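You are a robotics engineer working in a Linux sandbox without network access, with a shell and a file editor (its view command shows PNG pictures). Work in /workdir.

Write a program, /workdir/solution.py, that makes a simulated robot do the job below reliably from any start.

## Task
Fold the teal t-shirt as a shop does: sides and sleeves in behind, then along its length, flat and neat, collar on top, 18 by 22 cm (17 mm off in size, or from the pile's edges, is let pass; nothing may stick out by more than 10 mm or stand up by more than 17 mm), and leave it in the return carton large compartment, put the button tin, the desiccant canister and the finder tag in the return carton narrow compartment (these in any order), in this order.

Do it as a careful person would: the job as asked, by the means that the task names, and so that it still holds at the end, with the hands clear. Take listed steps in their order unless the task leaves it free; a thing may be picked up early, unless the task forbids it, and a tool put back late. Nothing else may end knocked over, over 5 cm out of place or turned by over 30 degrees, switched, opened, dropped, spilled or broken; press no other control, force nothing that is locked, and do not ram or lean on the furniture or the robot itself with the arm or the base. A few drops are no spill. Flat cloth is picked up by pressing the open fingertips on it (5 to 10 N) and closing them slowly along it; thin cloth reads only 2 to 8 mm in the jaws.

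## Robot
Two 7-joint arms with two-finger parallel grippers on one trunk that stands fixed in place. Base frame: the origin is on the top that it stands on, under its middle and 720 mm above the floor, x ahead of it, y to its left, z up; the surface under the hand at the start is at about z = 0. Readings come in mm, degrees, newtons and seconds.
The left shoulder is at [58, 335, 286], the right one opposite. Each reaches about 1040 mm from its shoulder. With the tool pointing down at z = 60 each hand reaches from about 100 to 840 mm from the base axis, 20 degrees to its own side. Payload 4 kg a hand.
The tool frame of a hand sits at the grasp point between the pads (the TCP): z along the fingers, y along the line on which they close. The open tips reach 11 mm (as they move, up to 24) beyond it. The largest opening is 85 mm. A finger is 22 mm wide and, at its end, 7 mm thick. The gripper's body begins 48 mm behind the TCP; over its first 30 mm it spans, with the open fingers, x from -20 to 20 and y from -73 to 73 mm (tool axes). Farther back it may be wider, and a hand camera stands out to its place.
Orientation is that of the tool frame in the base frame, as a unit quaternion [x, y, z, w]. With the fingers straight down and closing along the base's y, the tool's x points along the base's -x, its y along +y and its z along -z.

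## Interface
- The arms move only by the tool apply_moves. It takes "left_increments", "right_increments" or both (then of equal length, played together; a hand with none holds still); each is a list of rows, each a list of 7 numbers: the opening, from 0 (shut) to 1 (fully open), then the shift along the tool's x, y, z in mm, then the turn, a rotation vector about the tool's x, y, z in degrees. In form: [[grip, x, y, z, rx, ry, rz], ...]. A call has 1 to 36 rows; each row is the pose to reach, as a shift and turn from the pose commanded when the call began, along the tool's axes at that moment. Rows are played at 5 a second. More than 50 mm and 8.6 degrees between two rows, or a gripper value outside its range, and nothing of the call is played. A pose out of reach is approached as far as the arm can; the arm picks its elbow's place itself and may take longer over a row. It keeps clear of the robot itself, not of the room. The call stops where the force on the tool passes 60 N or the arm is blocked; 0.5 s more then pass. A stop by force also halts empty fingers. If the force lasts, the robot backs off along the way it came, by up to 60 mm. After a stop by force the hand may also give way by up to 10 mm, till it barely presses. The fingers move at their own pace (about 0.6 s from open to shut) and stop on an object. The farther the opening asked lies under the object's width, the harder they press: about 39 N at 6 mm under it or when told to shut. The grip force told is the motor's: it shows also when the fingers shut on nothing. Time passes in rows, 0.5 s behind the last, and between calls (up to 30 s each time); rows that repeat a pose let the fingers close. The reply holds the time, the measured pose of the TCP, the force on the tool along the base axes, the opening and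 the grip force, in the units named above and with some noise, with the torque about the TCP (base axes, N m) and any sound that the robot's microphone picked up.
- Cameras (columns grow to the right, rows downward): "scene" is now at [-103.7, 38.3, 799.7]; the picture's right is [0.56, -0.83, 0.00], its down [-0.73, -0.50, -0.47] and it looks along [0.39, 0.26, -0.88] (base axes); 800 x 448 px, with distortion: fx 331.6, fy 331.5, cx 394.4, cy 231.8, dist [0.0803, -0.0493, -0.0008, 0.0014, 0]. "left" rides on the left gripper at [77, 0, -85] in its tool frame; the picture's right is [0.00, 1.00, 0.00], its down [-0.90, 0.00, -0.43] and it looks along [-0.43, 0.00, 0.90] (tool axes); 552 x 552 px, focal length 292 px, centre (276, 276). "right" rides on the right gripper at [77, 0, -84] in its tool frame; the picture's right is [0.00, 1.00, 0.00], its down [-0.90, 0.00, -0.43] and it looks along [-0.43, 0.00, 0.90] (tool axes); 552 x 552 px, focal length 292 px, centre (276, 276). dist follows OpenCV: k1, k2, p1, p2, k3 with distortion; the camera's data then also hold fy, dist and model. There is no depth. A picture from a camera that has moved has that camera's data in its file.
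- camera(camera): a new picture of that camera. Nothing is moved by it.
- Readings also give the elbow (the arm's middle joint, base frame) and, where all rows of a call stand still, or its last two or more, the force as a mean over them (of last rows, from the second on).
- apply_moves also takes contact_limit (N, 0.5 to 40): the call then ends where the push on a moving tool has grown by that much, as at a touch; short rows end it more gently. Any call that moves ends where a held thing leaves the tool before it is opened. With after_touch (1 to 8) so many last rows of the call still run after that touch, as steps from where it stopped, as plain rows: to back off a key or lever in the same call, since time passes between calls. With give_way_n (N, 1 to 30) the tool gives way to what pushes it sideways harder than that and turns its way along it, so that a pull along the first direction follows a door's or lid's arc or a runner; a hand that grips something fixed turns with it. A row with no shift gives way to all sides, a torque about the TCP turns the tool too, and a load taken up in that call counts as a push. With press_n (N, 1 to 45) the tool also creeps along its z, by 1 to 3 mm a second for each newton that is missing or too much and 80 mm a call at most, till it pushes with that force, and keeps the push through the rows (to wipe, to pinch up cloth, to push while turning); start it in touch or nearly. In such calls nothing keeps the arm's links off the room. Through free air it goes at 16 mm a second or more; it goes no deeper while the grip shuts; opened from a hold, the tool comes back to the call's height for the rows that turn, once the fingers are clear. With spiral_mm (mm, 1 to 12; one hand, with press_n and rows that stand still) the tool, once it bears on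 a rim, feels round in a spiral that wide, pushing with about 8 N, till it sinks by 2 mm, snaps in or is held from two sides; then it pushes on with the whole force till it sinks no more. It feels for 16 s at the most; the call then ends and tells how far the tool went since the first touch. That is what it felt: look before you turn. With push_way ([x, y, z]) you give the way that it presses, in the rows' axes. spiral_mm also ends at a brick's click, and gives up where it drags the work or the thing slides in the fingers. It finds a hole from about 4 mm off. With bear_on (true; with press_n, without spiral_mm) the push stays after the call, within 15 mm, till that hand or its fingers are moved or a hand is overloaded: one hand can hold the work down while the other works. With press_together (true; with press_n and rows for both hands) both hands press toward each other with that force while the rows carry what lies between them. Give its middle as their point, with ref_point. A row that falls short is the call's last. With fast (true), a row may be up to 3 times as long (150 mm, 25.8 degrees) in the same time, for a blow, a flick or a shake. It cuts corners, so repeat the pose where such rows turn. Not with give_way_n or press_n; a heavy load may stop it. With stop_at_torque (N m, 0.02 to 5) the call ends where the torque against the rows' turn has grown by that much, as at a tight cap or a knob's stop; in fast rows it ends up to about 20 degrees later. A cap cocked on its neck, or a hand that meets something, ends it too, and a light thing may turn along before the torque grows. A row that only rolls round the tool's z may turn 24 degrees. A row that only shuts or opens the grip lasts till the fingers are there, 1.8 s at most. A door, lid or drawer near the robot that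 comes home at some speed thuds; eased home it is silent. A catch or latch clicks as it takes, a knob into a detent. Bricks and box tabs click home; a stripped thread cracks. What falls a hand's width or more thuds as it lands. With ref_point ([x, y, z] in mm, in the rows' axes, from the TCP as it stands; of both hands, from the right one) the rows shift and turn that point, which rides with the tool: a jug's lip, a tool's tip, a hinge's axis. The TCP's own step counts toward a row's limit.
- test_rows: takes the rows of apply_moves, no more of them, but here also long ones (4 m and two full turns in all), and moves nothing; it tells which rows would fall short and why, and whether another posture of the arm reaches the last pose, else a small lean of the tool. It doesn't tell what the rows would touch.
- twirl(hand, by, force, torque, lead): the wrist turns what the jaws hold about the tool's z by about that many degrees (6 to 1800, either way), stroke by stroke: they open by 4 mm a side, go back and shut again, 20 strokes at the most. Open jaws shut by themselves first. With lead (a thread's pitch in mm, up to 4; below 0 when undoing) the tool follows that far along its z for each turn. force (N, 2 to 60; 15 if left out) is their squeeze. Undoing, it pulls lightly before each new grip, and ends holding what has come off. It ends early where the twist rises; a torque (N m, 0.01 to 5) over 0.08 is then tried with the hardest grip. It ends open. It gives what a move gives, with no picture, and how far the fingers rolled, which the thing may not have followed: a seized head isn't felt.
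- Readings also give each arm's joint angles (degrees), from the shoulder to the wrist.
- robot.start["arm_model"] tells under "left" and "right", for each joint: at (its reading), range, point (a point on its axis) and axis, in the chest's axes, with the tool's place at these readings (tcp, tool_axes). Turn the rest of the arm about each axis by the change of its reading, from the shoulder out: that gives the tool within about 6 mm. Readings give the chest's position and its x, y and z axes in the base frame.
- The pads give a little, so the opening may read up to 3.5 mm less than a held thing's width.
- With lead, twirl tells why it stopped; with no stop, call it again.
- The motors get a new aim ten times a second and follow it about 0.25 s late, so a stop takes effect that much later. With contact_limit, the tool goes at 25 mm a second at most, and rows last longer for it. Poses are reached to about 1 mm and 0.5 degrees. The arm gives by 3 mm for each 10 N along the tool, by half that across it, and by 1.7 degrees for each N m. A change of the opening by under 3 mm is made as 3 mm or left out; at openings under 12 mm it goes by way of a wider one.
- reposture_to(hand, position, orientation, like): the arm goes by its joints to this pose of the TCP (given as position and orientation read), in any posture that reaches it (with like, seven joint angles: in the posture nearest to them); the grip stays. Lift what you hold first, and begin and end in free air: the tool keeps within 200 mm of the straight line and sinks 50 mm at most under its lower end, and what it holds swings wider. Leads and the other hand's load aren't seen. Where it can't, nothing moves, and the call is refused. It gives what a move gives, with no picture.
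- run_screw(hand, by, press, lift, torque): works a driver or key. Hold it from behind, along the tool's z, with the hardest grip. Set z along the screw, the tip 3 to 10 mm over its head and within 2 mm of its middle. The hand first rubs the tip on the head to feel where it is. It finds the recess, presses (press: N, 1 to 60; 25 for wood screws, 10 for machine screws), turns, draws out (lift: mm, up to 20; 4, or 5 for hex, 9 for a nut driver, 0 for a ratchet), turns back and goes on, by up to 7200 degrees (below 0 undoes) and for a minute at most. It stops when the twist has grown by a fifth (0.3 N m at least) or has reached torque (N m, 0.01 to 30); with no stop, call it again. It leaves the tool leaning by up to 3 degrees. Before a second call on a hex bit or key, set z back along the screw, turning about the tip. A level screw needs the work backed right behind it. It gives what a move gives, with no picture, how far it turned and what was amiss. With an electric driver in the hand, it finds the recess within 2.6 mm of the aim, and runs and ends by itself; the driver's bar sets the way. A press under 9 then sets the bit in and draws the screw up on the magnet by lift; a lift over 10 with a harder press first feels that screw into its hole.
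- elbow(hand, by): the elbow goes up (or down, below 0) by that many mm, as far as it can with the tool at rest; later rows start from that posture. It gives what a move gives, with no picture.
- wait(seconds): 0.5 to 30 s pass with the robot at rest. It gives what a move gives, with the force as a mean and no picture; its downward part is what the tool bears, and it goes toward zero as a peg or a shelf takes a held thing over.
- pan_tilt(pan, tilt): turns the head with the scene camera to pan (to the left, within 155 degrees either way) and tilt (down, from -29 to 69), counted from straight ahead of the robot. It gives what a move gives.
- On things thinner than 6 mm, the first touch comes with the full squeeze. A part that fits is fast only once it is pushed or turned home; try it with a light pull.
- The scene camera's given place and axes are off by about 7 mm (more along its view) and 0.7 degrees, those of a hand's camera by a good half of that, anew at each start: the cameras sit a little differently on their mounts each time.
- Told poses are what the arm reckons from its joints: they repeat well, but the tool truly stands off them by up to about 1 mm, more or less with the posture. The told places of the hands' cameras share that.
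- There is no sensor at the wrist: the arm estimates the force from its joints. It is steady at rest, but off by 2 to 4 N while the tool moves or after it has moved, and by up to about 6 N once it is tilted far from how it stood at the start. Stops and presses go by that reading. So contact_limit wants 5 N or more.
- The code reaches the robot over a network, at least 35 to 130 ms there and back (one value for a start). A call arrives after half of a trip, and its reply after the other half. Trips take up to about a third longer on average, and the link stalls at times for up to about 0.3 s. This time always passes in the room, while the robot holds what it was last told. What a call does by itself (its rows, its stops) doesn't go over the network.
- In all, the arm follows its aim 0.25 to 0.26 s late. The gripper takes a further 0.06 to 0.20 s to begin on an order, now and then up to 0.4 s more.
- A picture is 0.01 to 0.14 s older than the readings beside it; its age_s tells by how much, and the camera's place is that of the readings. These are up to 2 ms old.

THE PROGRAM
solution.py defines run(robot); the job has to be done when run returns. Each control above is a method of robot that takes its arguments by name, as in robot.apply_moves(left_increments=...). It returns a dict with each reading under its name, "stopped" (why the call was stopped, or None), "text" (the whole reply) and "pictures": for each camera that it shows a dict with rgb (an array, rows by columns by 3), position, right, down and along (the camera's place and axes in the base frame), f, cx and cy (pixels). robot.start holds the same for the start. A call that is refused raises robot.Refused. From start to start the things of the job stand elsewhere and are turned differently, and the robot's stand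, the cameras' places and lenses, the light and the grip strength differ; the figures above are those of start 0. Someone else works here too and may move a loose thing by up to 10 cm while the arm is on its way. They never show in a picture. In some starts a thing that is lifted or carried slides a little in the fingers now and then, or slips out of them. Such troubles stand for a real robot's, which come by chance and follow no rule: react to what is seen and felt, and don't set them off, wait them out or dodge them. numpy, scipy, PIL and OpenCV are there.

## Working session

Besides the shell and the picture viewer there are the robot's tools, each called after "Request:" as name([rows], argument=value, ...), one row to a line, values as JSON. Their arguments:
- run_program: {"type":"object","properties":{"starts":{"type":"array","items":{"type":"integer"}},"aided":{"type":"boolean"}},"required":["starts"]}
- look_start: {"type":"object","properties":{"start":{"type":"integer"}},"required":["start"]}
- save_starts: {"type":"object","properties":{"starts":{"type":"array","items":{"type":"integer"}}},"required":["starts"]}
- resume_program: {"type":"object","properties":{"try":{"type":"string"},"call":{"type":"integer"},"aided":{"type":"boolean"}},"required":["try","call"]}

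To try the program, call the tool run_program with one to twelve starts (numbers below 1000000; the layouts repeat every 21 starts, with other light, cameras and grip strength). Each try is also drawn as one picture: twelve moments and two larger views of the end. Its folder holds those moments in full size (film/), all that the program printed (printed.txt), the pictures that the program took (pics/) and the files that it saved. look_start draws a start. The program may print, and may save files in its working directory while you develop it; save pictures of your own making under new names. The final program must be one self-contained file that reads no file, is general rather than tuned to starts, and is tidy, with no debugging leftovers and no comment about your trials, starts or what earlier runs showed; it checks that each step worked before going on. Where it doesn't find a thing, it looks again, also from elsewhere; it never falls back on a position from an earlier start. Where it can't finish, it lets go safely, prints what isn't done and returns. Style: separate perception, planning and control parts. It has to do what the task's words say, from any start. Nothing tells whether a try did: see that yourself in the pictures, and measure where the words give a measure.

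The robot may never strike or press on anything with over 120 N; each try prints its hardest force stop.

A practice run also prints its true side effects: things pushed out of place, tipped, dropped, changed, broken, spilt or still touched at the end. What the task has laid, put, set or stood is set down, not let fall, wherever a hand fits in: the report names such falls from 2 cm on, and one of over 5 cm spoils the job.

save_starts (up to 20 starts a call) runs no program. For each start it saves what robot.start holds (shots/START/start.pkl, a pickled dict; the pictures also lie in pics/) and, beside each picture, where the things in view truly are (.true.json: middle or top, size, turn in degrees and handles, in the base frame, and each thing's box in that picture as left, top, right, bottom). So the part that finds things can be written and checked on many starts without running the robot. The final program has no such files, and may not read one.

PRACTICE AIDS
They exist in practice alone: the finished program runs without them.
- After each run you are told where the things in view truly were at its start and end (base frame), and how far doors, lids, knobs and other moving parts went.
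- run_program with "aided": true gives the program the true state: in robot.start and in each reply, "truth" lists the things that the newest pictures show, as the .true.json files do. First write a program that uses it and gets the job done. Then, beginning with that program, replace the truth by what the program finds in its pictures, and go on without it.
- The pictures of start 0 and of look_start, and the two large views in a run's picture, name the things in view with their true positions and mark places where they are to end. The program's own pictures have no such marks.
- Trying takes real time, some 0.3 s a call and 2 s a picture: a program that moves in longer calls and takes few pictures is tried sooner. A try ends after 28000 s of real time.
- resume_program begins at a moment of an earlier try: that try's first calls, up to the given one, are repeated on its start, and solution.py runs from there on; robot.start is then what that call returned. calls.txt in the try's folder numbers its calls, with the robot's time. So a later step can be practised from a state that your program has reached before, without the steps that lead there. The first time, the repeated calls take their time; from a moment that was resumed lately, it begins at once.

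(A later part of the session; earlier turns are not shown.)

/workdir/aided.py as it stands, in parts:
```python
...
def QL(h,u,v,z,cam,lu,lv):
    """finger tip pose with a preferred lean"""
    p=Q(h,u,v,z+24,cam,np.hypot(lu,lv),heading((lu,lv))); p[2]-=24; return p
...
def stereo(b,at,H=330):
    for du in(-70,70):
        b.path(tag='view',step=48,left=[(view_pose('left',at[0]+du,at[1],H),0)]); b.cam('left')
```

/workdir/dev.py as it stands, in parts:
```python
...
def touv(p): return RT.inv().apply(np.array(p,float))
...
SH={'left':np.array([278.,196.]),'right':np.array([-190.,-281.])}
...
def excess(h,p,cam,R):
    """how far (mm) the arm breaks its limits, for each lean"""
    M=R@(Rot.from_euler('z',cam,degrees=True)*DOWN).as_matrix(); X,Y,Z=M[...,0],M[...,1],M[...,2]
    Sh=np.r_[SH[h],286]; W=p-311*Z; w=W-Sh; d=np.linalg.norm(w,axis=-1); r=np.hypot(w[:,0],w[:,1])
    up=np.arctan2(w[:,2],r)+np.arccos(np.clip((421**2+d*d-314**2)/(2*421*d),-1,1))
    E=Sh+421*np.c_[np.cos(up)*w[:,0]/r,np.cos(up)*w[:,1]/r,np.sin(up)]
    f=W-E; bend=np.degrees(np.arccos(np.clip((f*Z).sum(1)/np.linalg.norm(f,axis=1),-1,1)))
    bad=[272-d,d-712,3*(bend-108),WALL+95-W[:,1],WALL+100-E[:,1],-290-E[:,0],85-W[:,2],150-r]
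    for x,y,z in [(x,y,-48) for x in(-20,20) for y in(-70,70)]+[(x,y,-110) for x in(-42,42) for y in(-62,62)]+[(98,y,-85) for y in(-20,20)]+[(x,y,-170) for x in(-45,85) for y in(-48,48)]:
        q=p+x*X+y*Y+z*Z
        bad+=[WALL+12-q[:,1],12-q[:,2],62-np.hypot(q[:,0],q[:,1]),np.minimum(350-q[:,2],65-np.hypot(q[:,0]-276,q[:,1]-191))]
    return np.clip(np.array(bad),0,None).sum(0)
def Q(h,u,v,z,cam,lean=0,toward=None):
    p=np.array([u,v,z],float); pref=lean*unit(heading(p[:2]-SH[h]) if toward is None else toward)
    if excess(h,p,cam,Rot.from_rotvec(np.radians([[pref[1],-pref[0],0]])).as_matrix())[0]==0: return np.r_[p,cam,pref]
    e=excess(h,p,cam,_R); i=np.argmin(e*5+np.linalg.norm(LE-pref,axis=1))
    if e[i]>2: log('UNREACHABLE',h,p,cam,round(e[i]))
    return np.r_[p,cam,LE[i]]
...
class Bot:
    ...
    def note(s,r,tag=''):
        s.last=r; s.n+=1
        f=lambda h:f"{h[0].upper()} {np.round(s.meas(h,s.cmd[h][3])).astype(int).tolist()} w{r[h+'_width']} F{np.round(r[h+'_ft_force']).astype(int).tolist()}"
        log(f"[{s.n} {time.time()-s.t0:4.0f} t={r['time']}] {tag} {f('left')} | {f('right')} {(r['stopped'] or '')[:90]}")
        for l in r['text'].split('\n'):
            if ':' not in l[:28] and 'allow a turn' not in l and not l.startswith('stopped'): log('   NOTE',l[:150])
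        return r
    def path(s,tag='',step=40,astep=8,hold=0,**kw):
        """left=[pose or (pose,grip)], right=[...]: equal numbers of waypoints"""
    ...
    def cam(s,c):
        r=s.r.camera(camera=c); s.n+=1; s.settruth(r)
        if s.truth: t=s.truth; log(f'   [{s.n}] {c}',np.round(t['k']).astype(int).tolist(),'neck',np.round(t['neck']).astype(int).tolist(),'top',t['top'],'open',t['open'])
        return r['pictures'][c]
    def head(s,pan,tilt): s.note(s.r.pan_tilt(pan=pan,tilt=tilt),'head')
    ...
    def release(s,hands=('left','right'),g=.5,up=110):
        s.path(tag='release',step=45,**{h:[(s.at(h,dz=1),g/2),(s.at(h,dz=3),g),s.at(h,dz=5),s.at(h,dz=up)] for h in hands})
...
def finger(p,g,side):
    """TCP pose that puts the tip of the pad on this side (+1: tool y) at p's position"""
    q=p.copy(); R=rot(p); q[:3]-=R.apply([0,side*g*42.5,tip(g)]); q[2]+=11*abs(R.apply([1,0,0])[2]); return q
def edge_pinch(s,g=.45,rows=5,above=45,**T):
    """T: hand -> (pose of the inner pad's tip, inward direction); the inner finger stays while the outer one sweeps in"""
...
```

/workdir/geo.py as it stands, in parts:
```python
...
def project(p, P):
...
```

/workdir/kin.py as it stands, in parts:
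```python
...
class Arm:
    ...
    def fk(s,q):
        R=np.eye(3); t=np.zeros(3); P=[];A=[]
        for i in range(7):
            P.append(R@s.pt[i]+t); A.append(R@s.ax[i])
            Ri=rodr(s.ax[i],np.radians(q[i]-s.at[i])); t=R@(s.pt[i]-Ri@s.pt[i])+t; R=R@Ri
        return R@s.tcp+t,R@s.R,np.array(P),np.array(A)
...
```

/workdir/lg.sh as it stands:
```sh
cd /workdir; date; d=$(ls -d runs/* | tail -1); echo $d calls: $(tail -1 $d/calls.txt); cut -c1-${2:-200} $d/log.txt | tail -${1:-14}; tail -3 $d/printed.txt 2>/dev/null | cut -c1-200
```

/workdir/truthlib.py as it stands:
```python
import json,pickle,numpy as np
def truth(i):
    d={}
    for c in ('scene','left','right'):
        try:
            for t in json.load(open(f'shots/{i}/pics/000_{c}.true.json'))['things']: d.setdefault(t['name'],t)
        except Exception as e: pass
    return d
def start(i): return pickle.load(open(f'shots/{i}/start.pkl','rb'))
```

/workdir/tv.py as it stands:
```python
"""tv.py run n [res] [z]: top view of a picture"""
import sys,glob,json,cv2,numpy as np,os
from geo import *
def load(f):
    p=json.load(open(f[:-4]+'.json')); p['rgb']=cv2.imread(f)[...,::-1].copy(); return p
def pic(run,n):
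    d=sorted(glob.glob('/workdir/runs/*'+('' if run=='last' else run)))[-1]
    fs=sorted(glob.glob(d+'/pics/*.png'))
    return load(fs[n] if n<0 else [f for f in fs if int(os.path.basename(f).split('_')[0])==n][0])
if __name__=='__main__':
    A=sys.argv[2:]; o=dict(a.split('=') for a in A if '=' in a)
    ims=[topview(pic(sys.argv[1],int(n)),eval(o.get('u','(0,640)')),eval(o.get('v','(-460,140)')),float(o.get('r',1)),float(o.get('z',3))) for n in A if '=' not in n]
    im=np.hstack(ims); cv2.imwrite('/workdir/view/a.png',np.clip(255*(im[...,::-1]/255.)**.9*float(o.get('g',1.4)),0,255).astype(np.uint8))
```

Request:
resume_program(try="012_start1", call=80, aided=true)

```text
start 1: the program ran to its end; ended at 218 s after 20 calls; force stops 0; side effects: none; picture: runs/013_start1/film.png
truly, at the start (base frame, mm): return carton large compartment top [518.0, 451.0, 4.0], turned -135.0 degrees; teal t-shirt middle [219.0, 156.0, 26.0], its own corners (two of the hem, then the upper outer ends) [[216.0, 138.0, 1.0], [267.0, 181.0, 1.0], [300.0, 207.0, 5.0], [156.0, 80.0, 1.0]], the middle of its top edge [333.0, 174.0, 1.0], 24% lying open; button tin middle [225.0, 462.0, 10.0], turned -16.0 degrees; return carton narrow compartment top [402.0, 566.0, 4.0], turned -135.0 degrees; desiccant canister middle [258.0, 539.0, 17.0], turned 75.0 degrees; finder tag middle [378.0, 688.0, 11.0], turned -171.0 degrees
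truly, at the end (base frame, mm): return carton large compartment top [518.0, 451.0, 4.0], turned -135.0 degrees; teal t-shirt middle [406.0, 27.0, 13.0], its own corners (two of the hem, then the upper outer ends) [[469.0, -86.0, 2.0], [512.0, -39.0, 2.0], [454.0, 55.0, 19.0], [366.0, 6.0, 16.0]], the middle of its top edge [473.0, -46.0, 2.0], 27% lying open; button tin middle [225.0, 462.0, 10.0], turned -16.0 degrees; return carton narrow compartment top [402.0, 566.0, 4.0], turned -135.0 degrees; desiccant canister middle [258.0, 539.0, 17.0], turned 75.0 degrees; return carton middle [496.0, 472.0, 18.0], turned -135.0 degrees
truly, parts that move: power unit switch turns from -14 (shut) to 14 (open) degrees: -14 at the start, -14 to -14 on the way, -14 at the end
```

```bash
cd /workdir && ./lg.sh 40 230; python show.py last s=420 c=3
```

```text
/workdir/runs/013_start1 7bash: ./lg.sh: Permission denied
```

View /workdir/view/a.png

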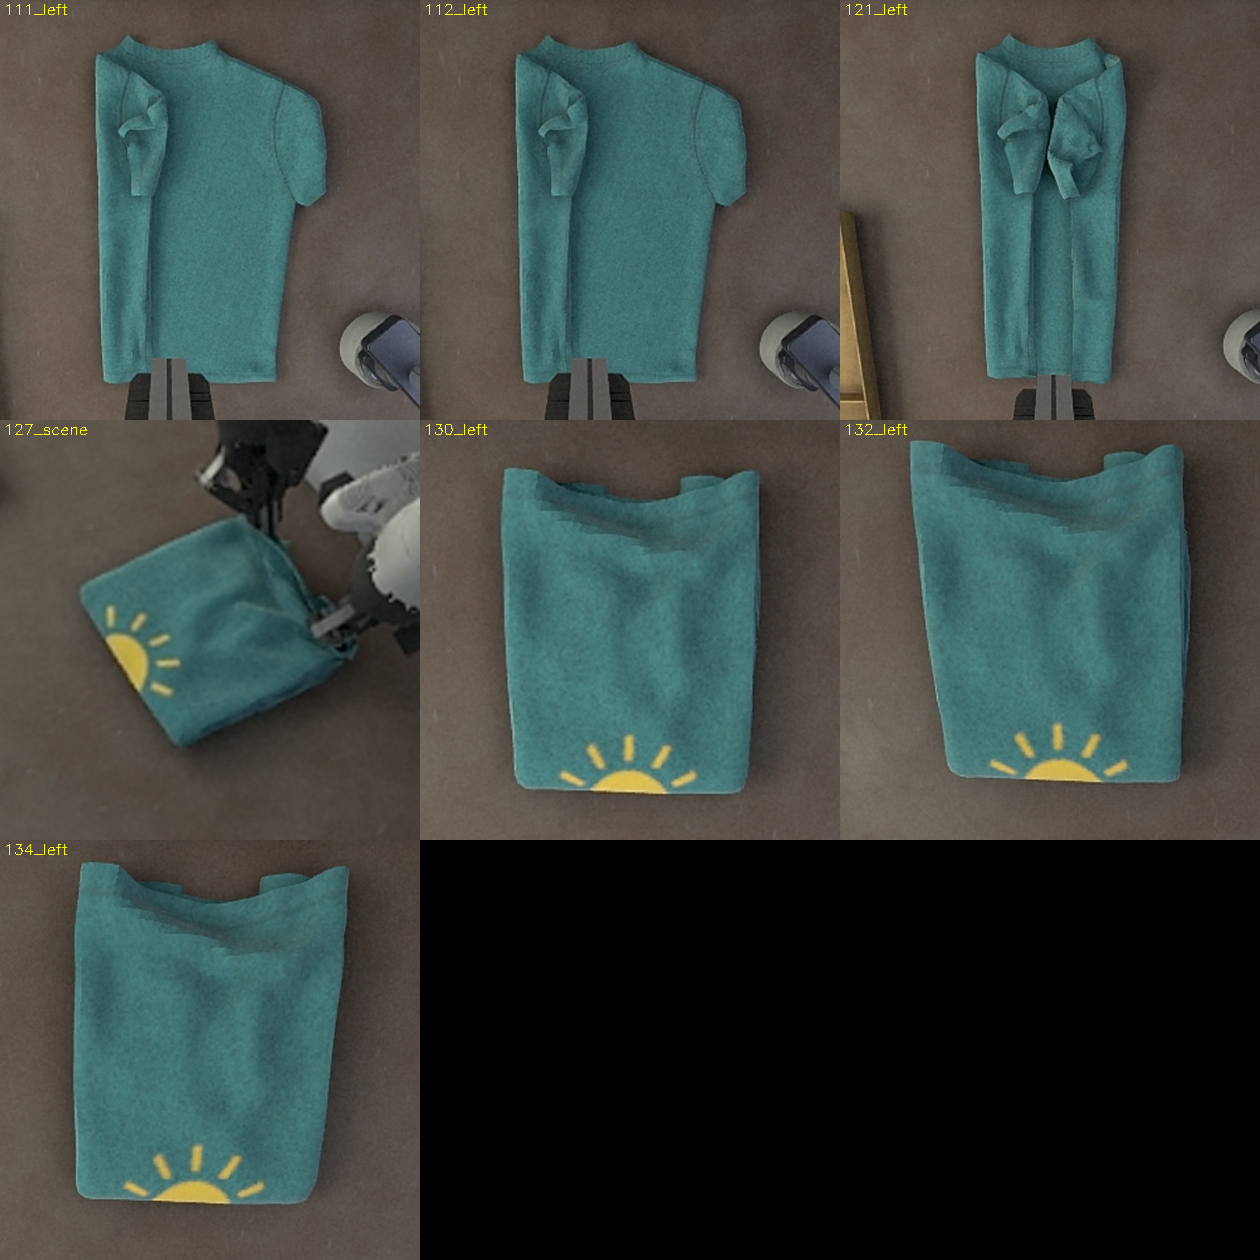

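```bash
cd /workdir && chmod +x lg.sh; ./lg.sh 40 230; cat > st.py <<'E'
"""st.py run n1 n2 .. u= v=: height map by plane sweep"""
import sys,numpy as np,cv2
from geo import *
from tv import pic
def heights(pics,ur,vr,zs=np.arange(-2,62,1.),res=1.5):
    U,V=np.meshgrid(np.arange(*ur,res),np.arange(vr[1],vr[0],-res)); G=[]
    for p in pics:
        g=np.log(p['rgb'].astype(np.float32).sum(-1)+10); G.append(np.clip(cv2.GaussianBlur(g,(0,0),.6)-cv2.GaussianBlur(g,(0,0),3),-.05,.05))
    C=[];I=[]
    for z in zs:
        P=np.stack([(U-V)*S,(U+V)*S,0*U+z],-1); W=[]
        for p,g in zip(pics,G):
            q=np.nan_to_num(project(p,P),nan=-10).astype(np.float32); W.append(cv2.remap(g,q[...,0],q[...,1],cv2.INTER_LINEAR))
            if p is pics[0]: I.append(cv2.remap(p['rgb'],q[...,0],q[...,1],cv2.INTER_LINEAR))
        W=np.array(W); C.append(cv2.GaussianBlur(W.var(0),(0,0),3)/(1e-6+cv2.GaussianBlur((W*W).mean(0),(0,0),3)))
    k=np.argmin(C,0); I=np.array(I); r,c=np.indices(k.shape)
    return cv2.medianBlur(zs[k].astype(np.float32),5),I[k,r,c]
if __name__=='__main__':
    A=sys.argv[2:]; o=dict(a.split('=') for a in A if '=' in a)
    ur,vr=eval(o.get('u','(170,430)')),eval(o.get('v','(-410,-130)'))
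    H,I=heights([pic(sys.argv[1],int(n)) for n in A if '=' not in n],ur,vr)
    im=cv2.resize(cv2.applyColorMap(np.clip(H*5,0,255).astype(np.uint8),cv2.COLORMAP_JET),None,fx=3,fy=3); I=cv2.resize(np.clip(I[...,::-1]*1.5,0,255).astype(np.uint8),None,fx=3,fy=3)
    for r in range(7,H.shape[0],13):
        for c in range(7,H.shape[1],13): cv2.putText(im,str(int(H[r,c])),(c*3-8,r*3+4),0,.4,(255,255,255) if H[r,c]<14 else (0,0,0))
    for a in range(int(np.ceil(ur[0]/50))*50,ur[1],50): c=int((a-ur[0])*2); I[::4,c]=(0,255,255); cv2.putText(I,str(a),(c+2,12),0,.35,(0,255,255))
    for a in range(int(np.ceil((vr[0]+1)/50))*50,vr[1],50): r=int((vr[1]-a)*2); I[r,::4]=(0,255,255); cv2.putText(I,str(a),(2,r-2),0,.35,(0,255,255))
    cv2.imwrite('/workdir/view/a.png',np.hstack([I,im]))
E
python st.py last -3 -2 -1
```

```text
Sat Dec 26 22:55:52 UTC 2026
runs/013_start1 calls: 100 218.0 s camera
   [1] left [[139,56,5],[327,49,17],[352,-283,21],[141,-253,1]] neck [296,-368,2] top 31.0 open 0.72
[2    5 t=181.2]  L [163,39,120,-90,12,9] w38.0 F[1,0,1] | R [122,-265,120,90,0,0] w36.8 F[-1,1,0] 
[3   10 t=182.6] down L [136,36,26,-90,11,9] w40.8 F[-6,-4,16] | R [104,-265,26,90,1,0] w37.2 F[1,2,8] 
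   SHORT left [-3.  1.  6. -0. -1. -0.] [127.1,44.4,53.9,138.2,-50.9,40.1,14.3]
[4   46 t=189.1] close L [154,32,26,-90,12,9] w3.2 F[-7,-6,20] | R [121,-265,27,90,0,0] w2.8 F[-1,-1,8] 
[5   67 t=192.9] fold L [273,32,30,-90,-32,15] w2.4 F[1,0,-1] | R [305,-266,34,90,-25,0] w2.4 F[0,2,0] 
[6   79 t=195.6] release L [271,31,110,-90,-32,15] w29.2 F[1,0,0] | R [306,-266,112,90,-25,0] w29.6 F[0,3,0] 
[7   81 t=198.0] look L [296,-90,421,-90,1,-10] w0.0 F[1,0,-1] | R [58,-330,220,90,0,0] w29.6 F[0,2,-2] 
   [8] left [[273,58,18],[334,49,17],[360,-275,28],[258,-254,23]] neck [303,-367,2] top 44.0 open 0.52
   extent u 211.0 400.0 v -379.0 62.0 rows [(47,216,399),(-18,214,400),(-83,213,398),(-148,214,397),(-213,214,395),(-278,211,395),(-344,218,394)]
[9   85 t=201.9]  L [363,29,130,0,-20,6] w42.4 F[2,0,0] | R [237,37,130,0,15,0] w43.6 F[0,0,0] 
[10   89 t=203.3] down L [372,48,29,0,-20,6] w43.2 F[1,0,8] | R [232,58,27,0,15,0] w43.6 F[1,1,4] 
[11  102 t=205.6] close L [373,28,29,0,-20,6] w4.0 F[-1,0,9] | R [232,38,29,0,15,0] w3.6 F[0,1,2] 
[12  126 t=210.0] length L [370,-357,48,0,-14,-3] w4.0 F[1,1,1] | R [229,-347,51,0,15,0] w3.6 F[1,1,0] 
   [13] scene [[266,-342,49],[338,-346,28],[360,-284,18],[264,-255,17]] neck [302,-367,2] top 51.0 open 0.25
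[14  138 t=211.6] release L [368,-358,138,0,-14,-3] w34.0 F[0,0,1] | R [230,-347,141,0,15,0] w34.4 F[1,2,-2] 
[15  142 t=214.6] look L [299,-180,300,-90,1,-10] w0.0 F[1,1,0] | R [58,-331,220,0,0,0] w34.4 F[1,2,-2] 
   [16] left [[271,-392,2],[334,-390,2],[360,-282,19],[263,-255,16]] neck [302,-367,2] top 32.0 open 0.27
   extent u 212.0 403.0 v -398.0 -168.0 rows [(-183,213,402),(-213,212,402),(-243,212,403),(-273,212,403),(-303,212,403),(-333,213,401),(-363,216,400)]
[17  145 t=215.9] view L [230,-180,229,-90,1,-10] w0.0 F[1,1,1] | R [59,-331,220,0,0,0] w34.4 F[1,3,-2] 
   [18] left [[271,-392,2],[334,-390,2],[360,-282,19],[263,-255,16]] neck [302,-367,2] top 32.0 open 0.27
[19  147 t=217.9] view L [369,-180,231,-90,1,-10] w0.0 F[1,2,0] | R [59,-331,220,0,0,0] w34.4 F[1,3,-2] 
   [20] left [[271,-392,2],[334,-390,2],[360,-282,19],[263,-255,16]] neck [302,-367,2] top 32.0 open 0.27
```

View /workdir/view/a.png

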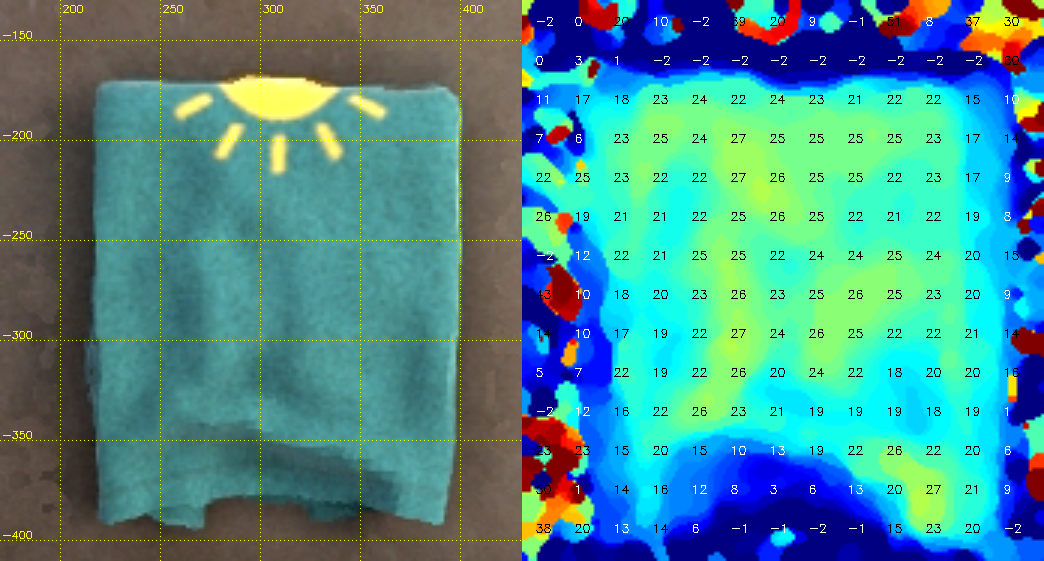

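```bash
cd /workdir && python - <<'E'
s=open('dev.py').read()
s=s.replace("q[2]+=11*abs(R.apply([1,0,0])[2]); return q","q[2]+=11*abs(R.apply([1,0,0])[2])+max(0,side*g*85*R.apply([0,1,0])[2]); return q")
open('dev.py','w').write(s)
s=open('aided.py').read()
s+='''
def carry(b,c,vp,cu=680,vend=38,x=62,g=.6,zp=3):
    LU={'left':-8,'right':26}; SG={'left':1,'right':-1}
    T={h:(QL(h,c+SG[h]*x,vp,zp,0,LU[h],0),np.array([0,1.])) for h in SG}
    b.path(step=48,**{h:[(T[h][0]+[0,0,130,0,0,0],g)] for h in T})
    b.edge_pinch(g=g,rows=6,**T)
    f=lambda pts:{h:[finger(QL(h,u+SG[h]*x,v,z,0,LU[h],0),0,0) for u,v,z in pts] for h in SG}
    b.path(tag='lift',step=35,**f([(c,vp+15,60),(c,vp+60,170),(c,vp+110,275)])); b.cam('scene')
    b.path(tag='carry',step=40,hold=2,**f([(cu,vend-185,275)])); b.cam('scene')
    b.path(tag='lay',step=30,**f([(cu,vend-185,215),(cu,vend-110,140),(cu,vend-25,45),(cu,vend,20)])); b.cam('scene')
    b.release(g=.4,up=90)
'''
open('aided.py','w').write(s)
E
cat > solution.py <<'E'
import sys; sys.path.insert(0,'/workdir')
from aided import *
def run(robot):
    b=Bot(robot); b.grip['left']=0; b.grip['right']=.4
    b.head(40,50)
    b.path(left=[Q('left',400,-300,230,0)],right=[Q('right',200,-320,200,0)],step=48)
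    carry(b,306,-352)
    b.path(left=[Q('left',700,0,250,-90)],right=[Q('right',350,-200,250,0)],step=48)
    stereo(b,(680,-20),H=400)
E
```

```text
(no output)
```

Request:
resume_program(try="013_start1", call=100, aided=true)

```text
start 1: the program crashed; ended at 226 s after 4 calls; force stops 0; side effects: pressed on wallx+ with the arm or base; picture: runs/014_start1/film.png
truly, at the start (base frame, mm): return carton large compartment top [518.0, 451.0, 4.0], turned -135.0 degrees; teal t-shirt middle [219.0, 156.0, 26.0], its own corners (two of the hem, then the upper outer ends) [[216.0, 138.0, 1.0], [267.0, 181.0, 1.0], [300.0, 207.0, 5.0], [156.0, 80.0, 1.0]], the middle of its top edge [333.0, 174.0, 1.0], 24% lying open; button tin middle [225.0, 462.0, 10.0], turned -16.0 degrees; return carton narrow compartment top [402.0, 566.0, 4.0], turned -135.0 degrees; desiccant canister middle [258.0, 539.0, 17.0], turned 75.0 degrees; finder tag middle [378.0, 688.0, 11.0], turned -171.0 degrees
truly, at the end (base frame, mm): return carton large compartment top [518.0, 451.0, 4.0], turned -135.0 degrees; teal t-shirt middle [406.0, 27.0, 13.0], its own corners (two of the hem, then the upper outer ends) [[469.0, -86.0, 2.0], [512.0, -39.0, 2.0], [454.0, 55.0, 19.0], [366.0, 6.0, 16.0]], the middle of its top edge [473.0, -46.0, 2.0], 27% lying open; button tin middle [225.0, 462.0, 10.0], turned -16.0 degrees; return carton narrow compartment top [402.0, 566.0, 4.0], turned -135.0 degrees; desiccant canister middle [258.0, 539.0, 17.0], turned 75.0 degrees; finder tag middle [378.0, 688.0, 11.0], turned -171.0 degrees
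Traceback (most recent call last):
  File "solution.py", line 7, in run
    carry(b,306,-352)
    ~~~~~^^^^^^^^^^^^
  File "/workdir/aided.py", line 69, in carry
    b.edge_pinch(g=g,rows=6,**T)
    ~~~~~~~~~~~~^^^^^^^^^^^^^^^^
  File "/workdir/dev.py", line 157, in edge_pinch
    s.path(tag='down',step=45,**W); return s.path(tag='close',**C)
    ~~~~~~^^^^^^^^^^^^^^^^^^^^^^^^
  File "/workdir/dev.py", line 86, in path
    return s.play(seq,tag,**kw)
           ~~~~~~^^^^^^^^^^^^^^
  File "/workdir/dev.py", line 101, in play
    if r['stopped'] and 'contact_limit' not in kw: raise Stop(r['stopped'])
                                                   ^^^^^^^^^^^^^^^^^^^^^^^^
dev.Stop: stopped in row 3 (right hand): the arm was blocked (upper arm on something outside); the commanded pose is now the measured one
```

```bash
cd /workdir && ./lg.sh 40 230; python show.py last s=420 c=3
```

```text
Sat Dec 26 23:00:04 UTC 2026
runs/014_start1 calls: 104 226.1 s apply_moves
[1    1 t=219.3] head L [369,-180,231,-90,1,-10] w0.0 F[1,2,0] | R [59,-331,220,0,0,0] w34.4 F[1,3,-2] 
[2    5 t=223.1]  L [401,-299,231,0,0,0] w0.0 F[0,1,-1] | R [200,-320,200,0,0,0] w34.4 F[1,1,-1] 
[3    7 t=224.7]  L [368,-351,133,0,-8,0] w51.6 F[1,0,1] | R [244,-353,134,0,26,0] w51.2 F[0,1,0] 
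[4    8 t=226.1] down L [370,-370,89,0,-8,0] w51.6 F[0,3,-1] | R [242,-356,96,3,26,0] w51.2 F[4,-2,-4] stopped in row 3 (right hand): the arm was blocked (upper arm on something outside); the c
   NOTE the right upper arm leant on something,up to 219 N
   NOTE hardest press of base,trunk or arm so far: 189 N
    if r['stopped'] and 'contact_limit' not in kw: raise Stop(r['stopped'])
                                                   ^^^^^^^^^^^^^^^^^^^^^^^^
dev.Stop: stopped in row 3 (right hand): the arm was blocked (upper arm on something outside); the commanded pose is now the measured one
/workdir/runs/014_start1 1
```

View /workdir/view/a.png

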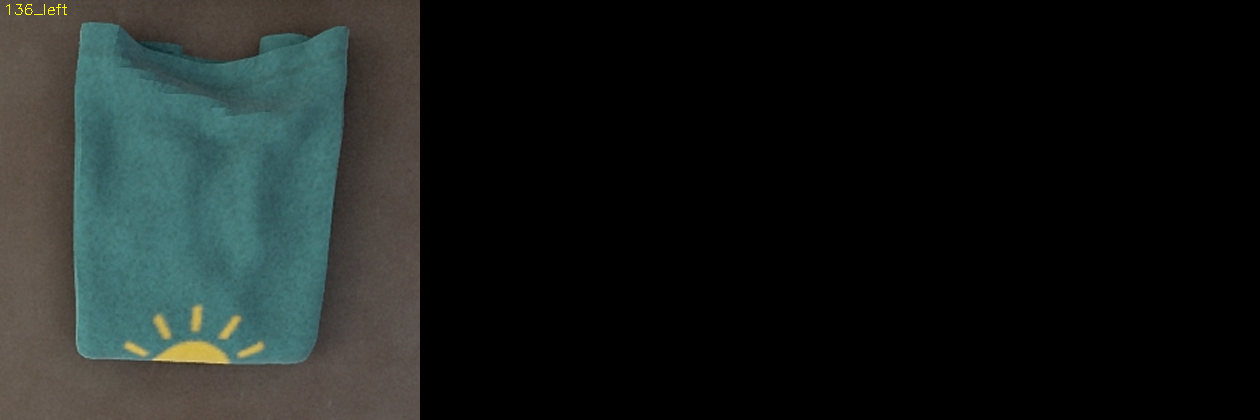

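```bash
cd /workdir && cat runs/014_start1/calls.txt | tail -3; ls runs/014_start1/film; python - <<'E'
from truthlib import *
from kin import *
from dev import *
s=start(1)
for h in ('left','right'):
    m=s['arm_model'][h]; print(h,m['range'],m['at'])
    A=Arm(s,h); p,R,Pn,Ax=A.fk(np.zeros(7)); print(np.round(touv(Pn)),np.round(touv(Ax),2),np.round(touv(p)))
E
```

```text
102 223.1 s apply_moves
103 224.7 s apply_moves
104 226.1 s apply_moves
00_175s.png
01_175s.png
02_189s.png
03_189s.png
04_202s.png
05_202s.png
06_215s.png
07_215s.png
08_226s.png
09_226s.png
10_226s.png
11_226s.png
left [[-175.0, 175.0], [-126.0, 126.0], [-175.0, 175.0], [2.0, 145.0], [-175.0, 175.0], [-117.0, 117.0], [-175.0, 175.0]] [-49.91, 6.18, 25.02, 99.48, -2.71, 74.99, -104.59]
[[ 276.  191.  157.]
 [ 280.  195.  286.]
 [ 284.  199.  496.]
 [ 280.  195.  706.]
 [ 275.  190.  915.]
 [ 275.  190. 1021.]
 [ 275.  190. 1188.]] [[ 0.    0.   -1.  ]
 [ 0.71  0.71  0.  ]
 [ 0.   -0.    1.  ]
 [ 0.71  0.71  0.  ]
 [ 0.   -0.    1.  ]
 [ 0.71  0.71  0.  ]
 [ 0.   -0.    1.  ]] [ 275.  190. 1330.]
right [[-175.0, 175.0], [-126.0, 126.0], [-175.0, 175.0], [2.0, 145.0], [-175.0, 175.0], [-117.0, 117.0], [-175.0, 175.0]] [53.16, 25.98, 3.17, 66.91, -1.44, 87.11, 129.87]
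[[-191. -276.  157.]
 [-195. -280.  286.]
 [-199. -284.  496.]
 [-195. -279.  706.]
 [-190. -275.  915.]
 [-190. -275. 1021.]
 [-190. -275. 1188.]] [[ 0.    0.    1.  ]
 [ 0.71  0.71  0.  ]
 [-0.    0.   -1.  ]
 [ 0.71  0.71 -0.  ]
 [-0.    0.   -1.  ]
 [ 0.71  0.71  0.  ]
 [-0.    0.   -1.  ]] [-190. -275. 1330.]
```

View /workdir/runs/014_start1/film.png

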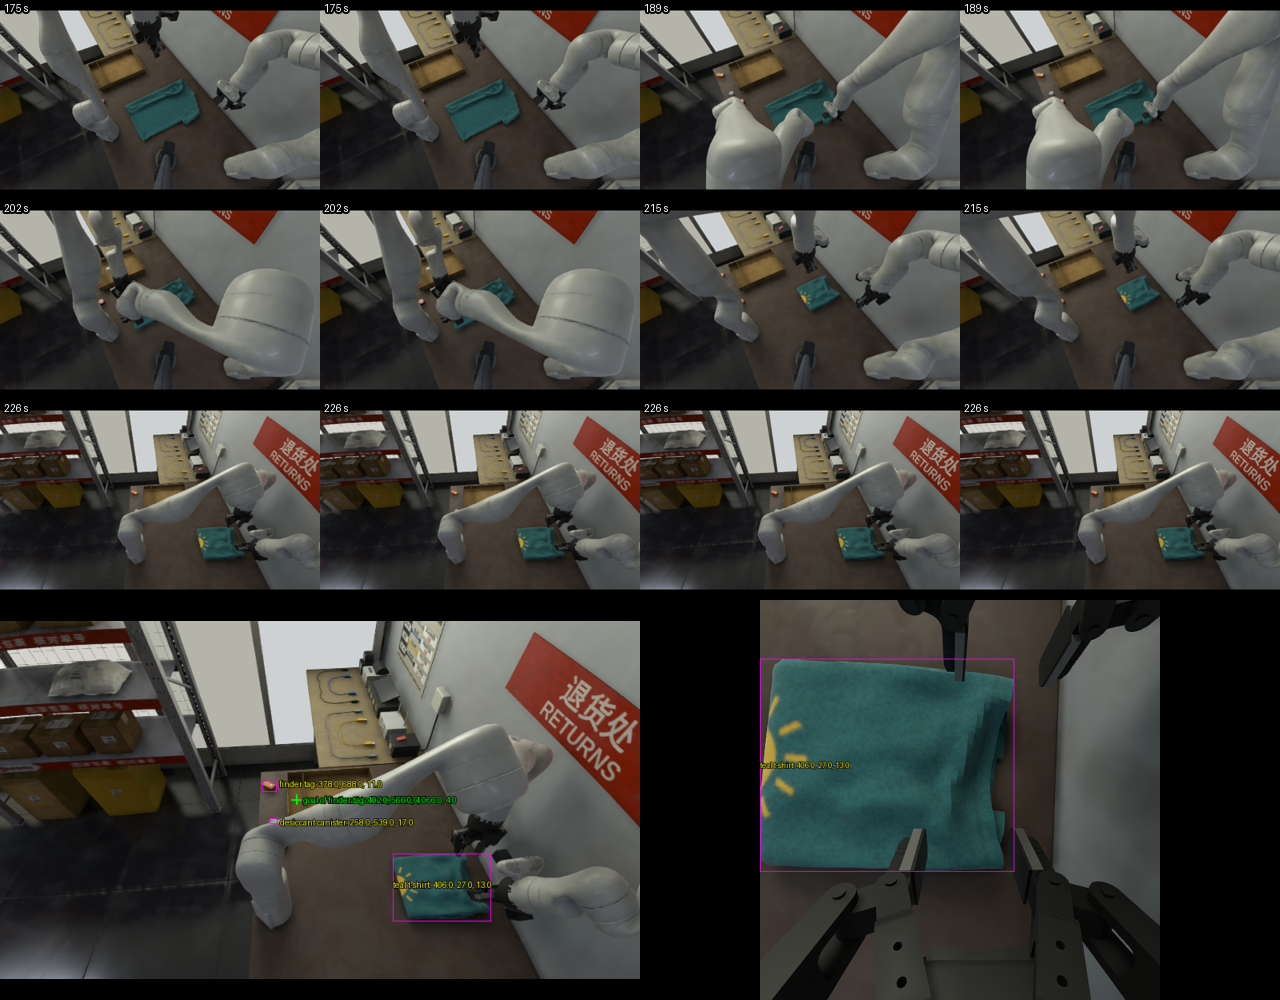

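```bash
cd /workdir && python - <<'E'
s=open('dev.py').read()
s=s.replace("""        for l in r['text'].split('\\n'):""","""        with open('joints.txt','a') as f: print(s.n,tag,*[f"{h[0].upper()} q{np.round(r[h+'_joint angles']).astype(int).tolist()} e{np.round(touv(r[h+'_elbow'])).astype(int).tolist()}".replace(' ','') for h in SH],file=f)
        for l in r['text'].split('\\n'):""")
open('dev.py','w').write(s)
E
cat > solution.py <<'E'
import sys; sys.path.insert(0,'/workdir')
from aided import *
def run(robot):
    b=Bot(robot); b.note(robot.start,'start')
    b.head(-100,40); b.cam('scene')
    b.head(-100,10); b.cam('scene')
E
```

```text
(no output)
```

Request:
resume_program(try="014_start1", call=104, aided=true)

```text
start 1: the program ran to its end; ended at 230 s after 4 calls; force stops 0; side effects: pressed on wallx+ with the arm or base; picture: runs/015_start1/film.png
truly, at the start (base frame, mm): return carton large compartment top [518.0, 451.0, 4.0], turned -135.0 degrees; teal t-shirt middle [219.0, 156.0, 26.0], its own corners (two of the hem, then the upper outer ends) [[216.0, 138.0, 1.0], [267.0, 181.0, 1.0], [300.0, 207.0, 5.0], [156.0, 80.0, 1.0]], the middle of its top edge [333.0, 174.0, 1.0], 24% lying open; button tin middle [225.0, 462.0, 10.0], turned -16.0 degrees; return carton narrow compartment top [402.0, 566.0, 4.0], turned -135.0 degrees; desiccant canister middle [258.0, 539.0, 17.0], turned 75.0 degrees; finder tag middle [378.0, 688.0, 11.0], turned -171.0 degrees
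truly, at the end (base frame, mm): return carton large compartment top [518.0, 451.0, 4.0], turned -135.0 degrees; teal t-shirt middle [406.0, 27.0, 13.0], its own corners (two of the hem, then the upper outer ends) [[469.0, -86.0, 2.0], [512.0, -39.0, 2.0], [454.0, 55.0, 19.0], [366.0, 6.0, 16.0]], the middle of its top edge [473.0, -46.0, 2.0], 27% lying open; button tin middle [225.0, 462.0, 10.0], turned -16.0 degrees; return carton narrow compartment top [402.0, 566.0, 4.0], turned -135.0 degrees; desiccant canister middle [258.0, 539.0, 17.0], turned 75.0 degrees
```

```bash
cd /workdir && cat $(ls -d runs/*|tail -1)/joints.txt; python show.py last -2 s=640 c=2 full
```

```text
1 start Lq[52,53,41,75,-42,70,-49]e[242,-148,534] Rq[14,28,-21,131,-46,-4,64]e[-26,-381,658]
2 head Lq[52,53,41,75,-42,70,-49]e[242,-148,534] Rq[14,28,-21,131,-46,-4,64]e[-27,-383,658]
4 head Lq[52,53,41,75,-42,70,-49]e[242,-148,534] Rq[14,28,-21,131,-46,-4,64]e[-27,-383,658]
/workdir/runs/015_start1 2
```

View /workdir/view/a.png

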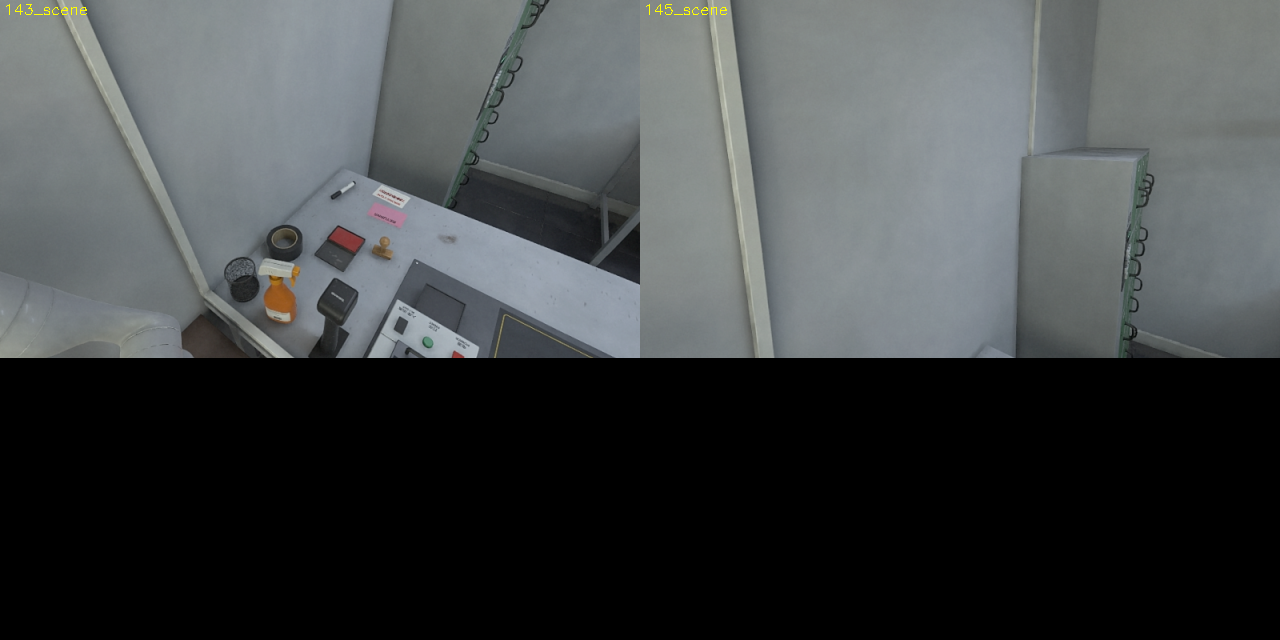

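```bash
cd /workdir && python - <<'E'
s=open('dev.py').read()
s=s.replace("""    bad=[272-d,""","""    tz=(Z[:,0]*w[:,0]+Z[:,1]*w[:,1])/r; tf=(f[:,0]*w[:,0]+f[:,1]*w[:,1])/r; sb=np.degrees(np.arctan2(tf,-f[:,2])-np.arctan2(tz,-Z[:,2]))
    bad=[3*(18-sb)*(h=='right')*(p[1]<-230),272-d,""")
s=s.replace("d-712","d-716")
open('dev.py','w').write(s)
s=open('aided.py').read()
s=s.replace("LU={'left':-8,'right':26}","LU={'left':-8,'right':10}")
s=s.replace("QL(h,c+SG[h]*x,vp,zp,0,LU[h],0),np.array([0,1.]))","QL(h,c+SG[h]*x,vp,zp,0,LU[h],-6),np.array([0,1.]))")
open('aided.py','w').write(s)
E
python - <<'E'
import os; os.chdir('/tmp'); import sys; sys.path.insert(0,'/workdir')
from aided import *
for a in [(244,-352,3,0,10,-6),(244,-377,3,0,10,-6),(244,-240,275,0,10,0),(615,-150,275,0,10,0),(615,-150,215,0,10,0),(615,-70,140,0,10,0),(615,28,20,0,10,0),(615,28,110,0,10,0)]: print(np.round(QL('right',*a)))
E
cat > solution.py <<'E'
import sys; sys.path.insert(0,'/workdir')
from aided import *
def run(robot):
    b=Bot(robot); b.grip['left']=0; b.grip['right']=.4
    b.head(40,50)
    b.path(left=[Q('left',400,-300,230,0)],right=[Q('right',200,-320,200,0)],step=48)
    carry(b,306,-352,cu=678,vend=28)
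    b.path(left=[Q('left',700,0,250,-90)],right=[Q('right',350,-200,250,0)],step=48)
    stereo(b,(680,-20),H=400)
E
```

```text
[ 244. -352.    3.    0.    6.   -6.]
[ 244. -377.    3.    0.    6.  -12.]
[ 244. -240.  275.    0.   10.    0.]
[ 615. -150.  275.    0.   30.    6.]
[ 615. -150.  215.    0.   27.    0.]
[615. -70. 140.   0.  27.   0.]
[615.  28.  20.   0.  27.   9.]
[615.  28. 110.   0.  30.   6.]
```

Request:
resume_program(try="013_start1", call=100, aided=true)

```text
start 1: the program ran to its end; ended at 246 s after 17 calls; force stops 0; side effects: none; picture: runs/016_start1/film.png
truly, at the start (base frame, mm): return carton large compartment top [518.0, 451.0, 4.0], turned -135.0 degrees; teal t-shirt middle [219.0, 156.0, 26.0], its own corners (two of the hem, then the upper outer ends) [[216.0, 138.0, 1.0], [267.0, 181.0, 1.0], [300.0, 207.0, 5.0], [156.0, 80.0, 1.0]], the middle of its top edge [333.0, 174.0, 1.0], 24% lying open; button tin middle [225.0, 462.0, 10.0], turned -16.0 degrees; return carton narrow compartment top [402.0, 566.0, 4.0], turned -135.0 degrees; desiccant canister middle [258.0, 539.0, 17.0], turned 75.0 degrees; finder tag middle [378.0, 688.0, 11.0], turned -171.0 degrees
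truly, at the end (base frame, mm): return carton large compartment top [518.0, 451.0, 4.0], turned -135.0 degrees; teal t-shirt middle [548.0, 357.0, 21.0], its own corners (two of the hem, then the upper outer ends) [[440.0, 410.0, 16.0], [556.0, 509.0, 25.0], [636.0, 296.0, 22.0], [544.0, 257.0, 39.0]], the middle of its top edge [613.0, 198.0, 2.0], 44% lying open; button tin middle [225.0, 462.0, 10.0], turned -16.0 degrees; return carton narrow compartment top [402.0, 566.0, 4.0], turned -135.0 degrees; desiccant canister middle [258.0, 539.0, 17.0], turned 75.0 degrees; finder tag middle [378.0, 688.0, 11.0], turned -171.0 degrees; return carton middle [496.0, 472.0, 18.0], turned -135.0 degrees; grey plug middle [784.0, 482.0, 7.0], turned -135.0 degrees
truly, parts that move: power unit switch turns from -14 (shut) to 14 (open) degrees: -14 at the start, -14 to -14 on the way, -14 at the end
```

```bash
cd /workdir && ./lg.sh 40 230; cat $(ls -d runs/*|tail -1)/joints.txt | cut -c1-150; python show.py last -5 s=420 c=3
```

```text
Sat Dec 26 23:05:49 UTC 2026
runs/016_start1 calls: 117 245.7 s camera
[1    1 t=219.3] head L [369,-180,230,-90,1,-10] w0.0 F[1,2,0] | R [59,-331,220,0,0,0] w34.4 F[1,3,-2] 
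[2    6 t=223.1]  L [401,-300,230,0,0,0] w0.0 F[0,0,0] | R [200,-320,200,0,0,0] w34.4 F[0,1,-1] 
[3    7 t=224.2]  L [370,-351,133,0,-8,-6] w51.6 F[0,0,0] | R [244,-353,133,0,6,-6] w51.2 F[0,1,0] 
[4   13 t=225.6] down L [372,-376,31,0,-8,-6] w52.0 F[0,0,6] | R [242,-375,30,0,6,-6] w51.6 F[0,1,4] 
[5   35 t=227.9] close L [373,-352,32,0,-8,-6] w3.6 F[2,0,5] | R [243,-352,31,0,6,-6] w3.2 F[2,0,3] 
[6   57 t=230.5] lift L [373,-241,302,0,-8,0] w3.2 F[1,0,-1] | R [240,-242,302,0,10,0] w3.2 F[1,0,-2] 
   [7] scene [[263,-272,254],[367,-293,251],[360,-281,22],[262,-255,25]] neck [302,-364,2] top 297.0 open 0.19
[8   83 t=233.5] carry L [745,-156,300,0,-8,0] w3.2 F[-1,-1,0] | R [604,-160,302,0,30,6] w3.2 F[2,1,-2] 
   [9] scene [[601,-190,226],[738,-204,243],[650,-243,22],[561,-197,41]] neck [561,-287,2] top 304.0 open 0.24
[10  117 t=237.8] lay L [743,28,45,0,-8,0] w3.2 F[1,0,1] | R [606,23,48,0,27,9] w3.2 F[2,0,0] 
   [11] scene [[598,-27,22],[754,-21,32],[659,-242,22],[566,-203,40]] neck [573,-293,2] top 76.0 open 0.42
[12  133 t=240.1] release L [744,29,135,0,-8,0] w34.4 F[0,2,1] | R [605,24,137,0,27,9] w34.0 F[0,1,-1] 
[13  137 t=243.1]  L [701,0,250,-90,0,0] w34.4 F[1,1,0] | R [350,-201,250,0,0,0] w34.0 F[0,2,-1] 
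[14  139 t=244.3] view L [611,42,303,-90,0,-10] w0.0 F[0,2,-1] | R [350,-200,250,0,0,0] w34.0 F[0,2,-1] 
   [15] left [[601,-21,16],[753,-33,25],[659,-240,22],[566,-203,39]] neck [573,-293,2] top 76.0 open 0.44
[16  142 t=245.6] view L [751,42,302,-90,-1,-10] w0.0 F[1,1,1] | R [350,-200,250,0,0,0] w34.0 F[0,2,-1] 
   [17] left [[601,-21,16],[753,-33,25],[659,-240,22],[566,-203,39]] neck [573,-293,2] top 76.0 open 0.44
1 head Lq[61,9,36,114,-10,49,26]e[262,121,701] Rq[59,-1,26,126,1,56,12]e[-197,-284,707]
2  Lq[60,37,53,81,-30,76,-51]e[215,-59,619] Rq[58,19,26,106,-10,57,17]e[-53,-250,683]
3  Lq[55,45,44,85,-44,65,-44]e[233,-106,581] Rq[57,27,25,110,-10,39,18]e[1,-242,658]
4 down Lq[51,55,38,84,-51,56,-40]e[246,-155,523] Rq[48,39,18,114,-18,22,26]e[77,-269,611]
5 close Lq[51,53,38,90,-51,53,-37]e[246,-146,537] Rq[52,39,18,115,-18,21,24]e[74,-252,612]
6 lift Lq[60,26,52,84,-27,85,-52]e[233,10,663] Rq[66,11,19,97,-3,63,-1]e[-115,-253,699]
8 carry Lq[2,50,46,38,-37,108,-21]e[500,-43,554] Rq[57,52,18,33,-19,66,-2]e[137,-211,541]
10 lay Lq[-16,49,21,87,-21,57,-1]e[555,40,562] Rq[70,73,17,34,-19,46,-14]e[177,-110,407]
12 release Lq[-14,41,24,82,-19,68,-3]e[518,52,600] Rq[70,68,18,28,-17,56,-16]e[167,-117,440]
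13  Lq[-19,24,3,86,-1,70,68]e[434,120,669] Rq[64,35,20,69,-12,77,1]e[42,-203,629]
14 view Lq[-27,7,2,101,-11,70,78]e[325,180,704] Rq[64,35,20,69,-12,78,1]e[42,-202,628]
16 view Lq[-31,25,4,76,-12,78,82]e[451,153,666] Rq[64,35,20,69,-12,78,1]e[42,-202,628]
/workdir/runs/016_start1 5
```

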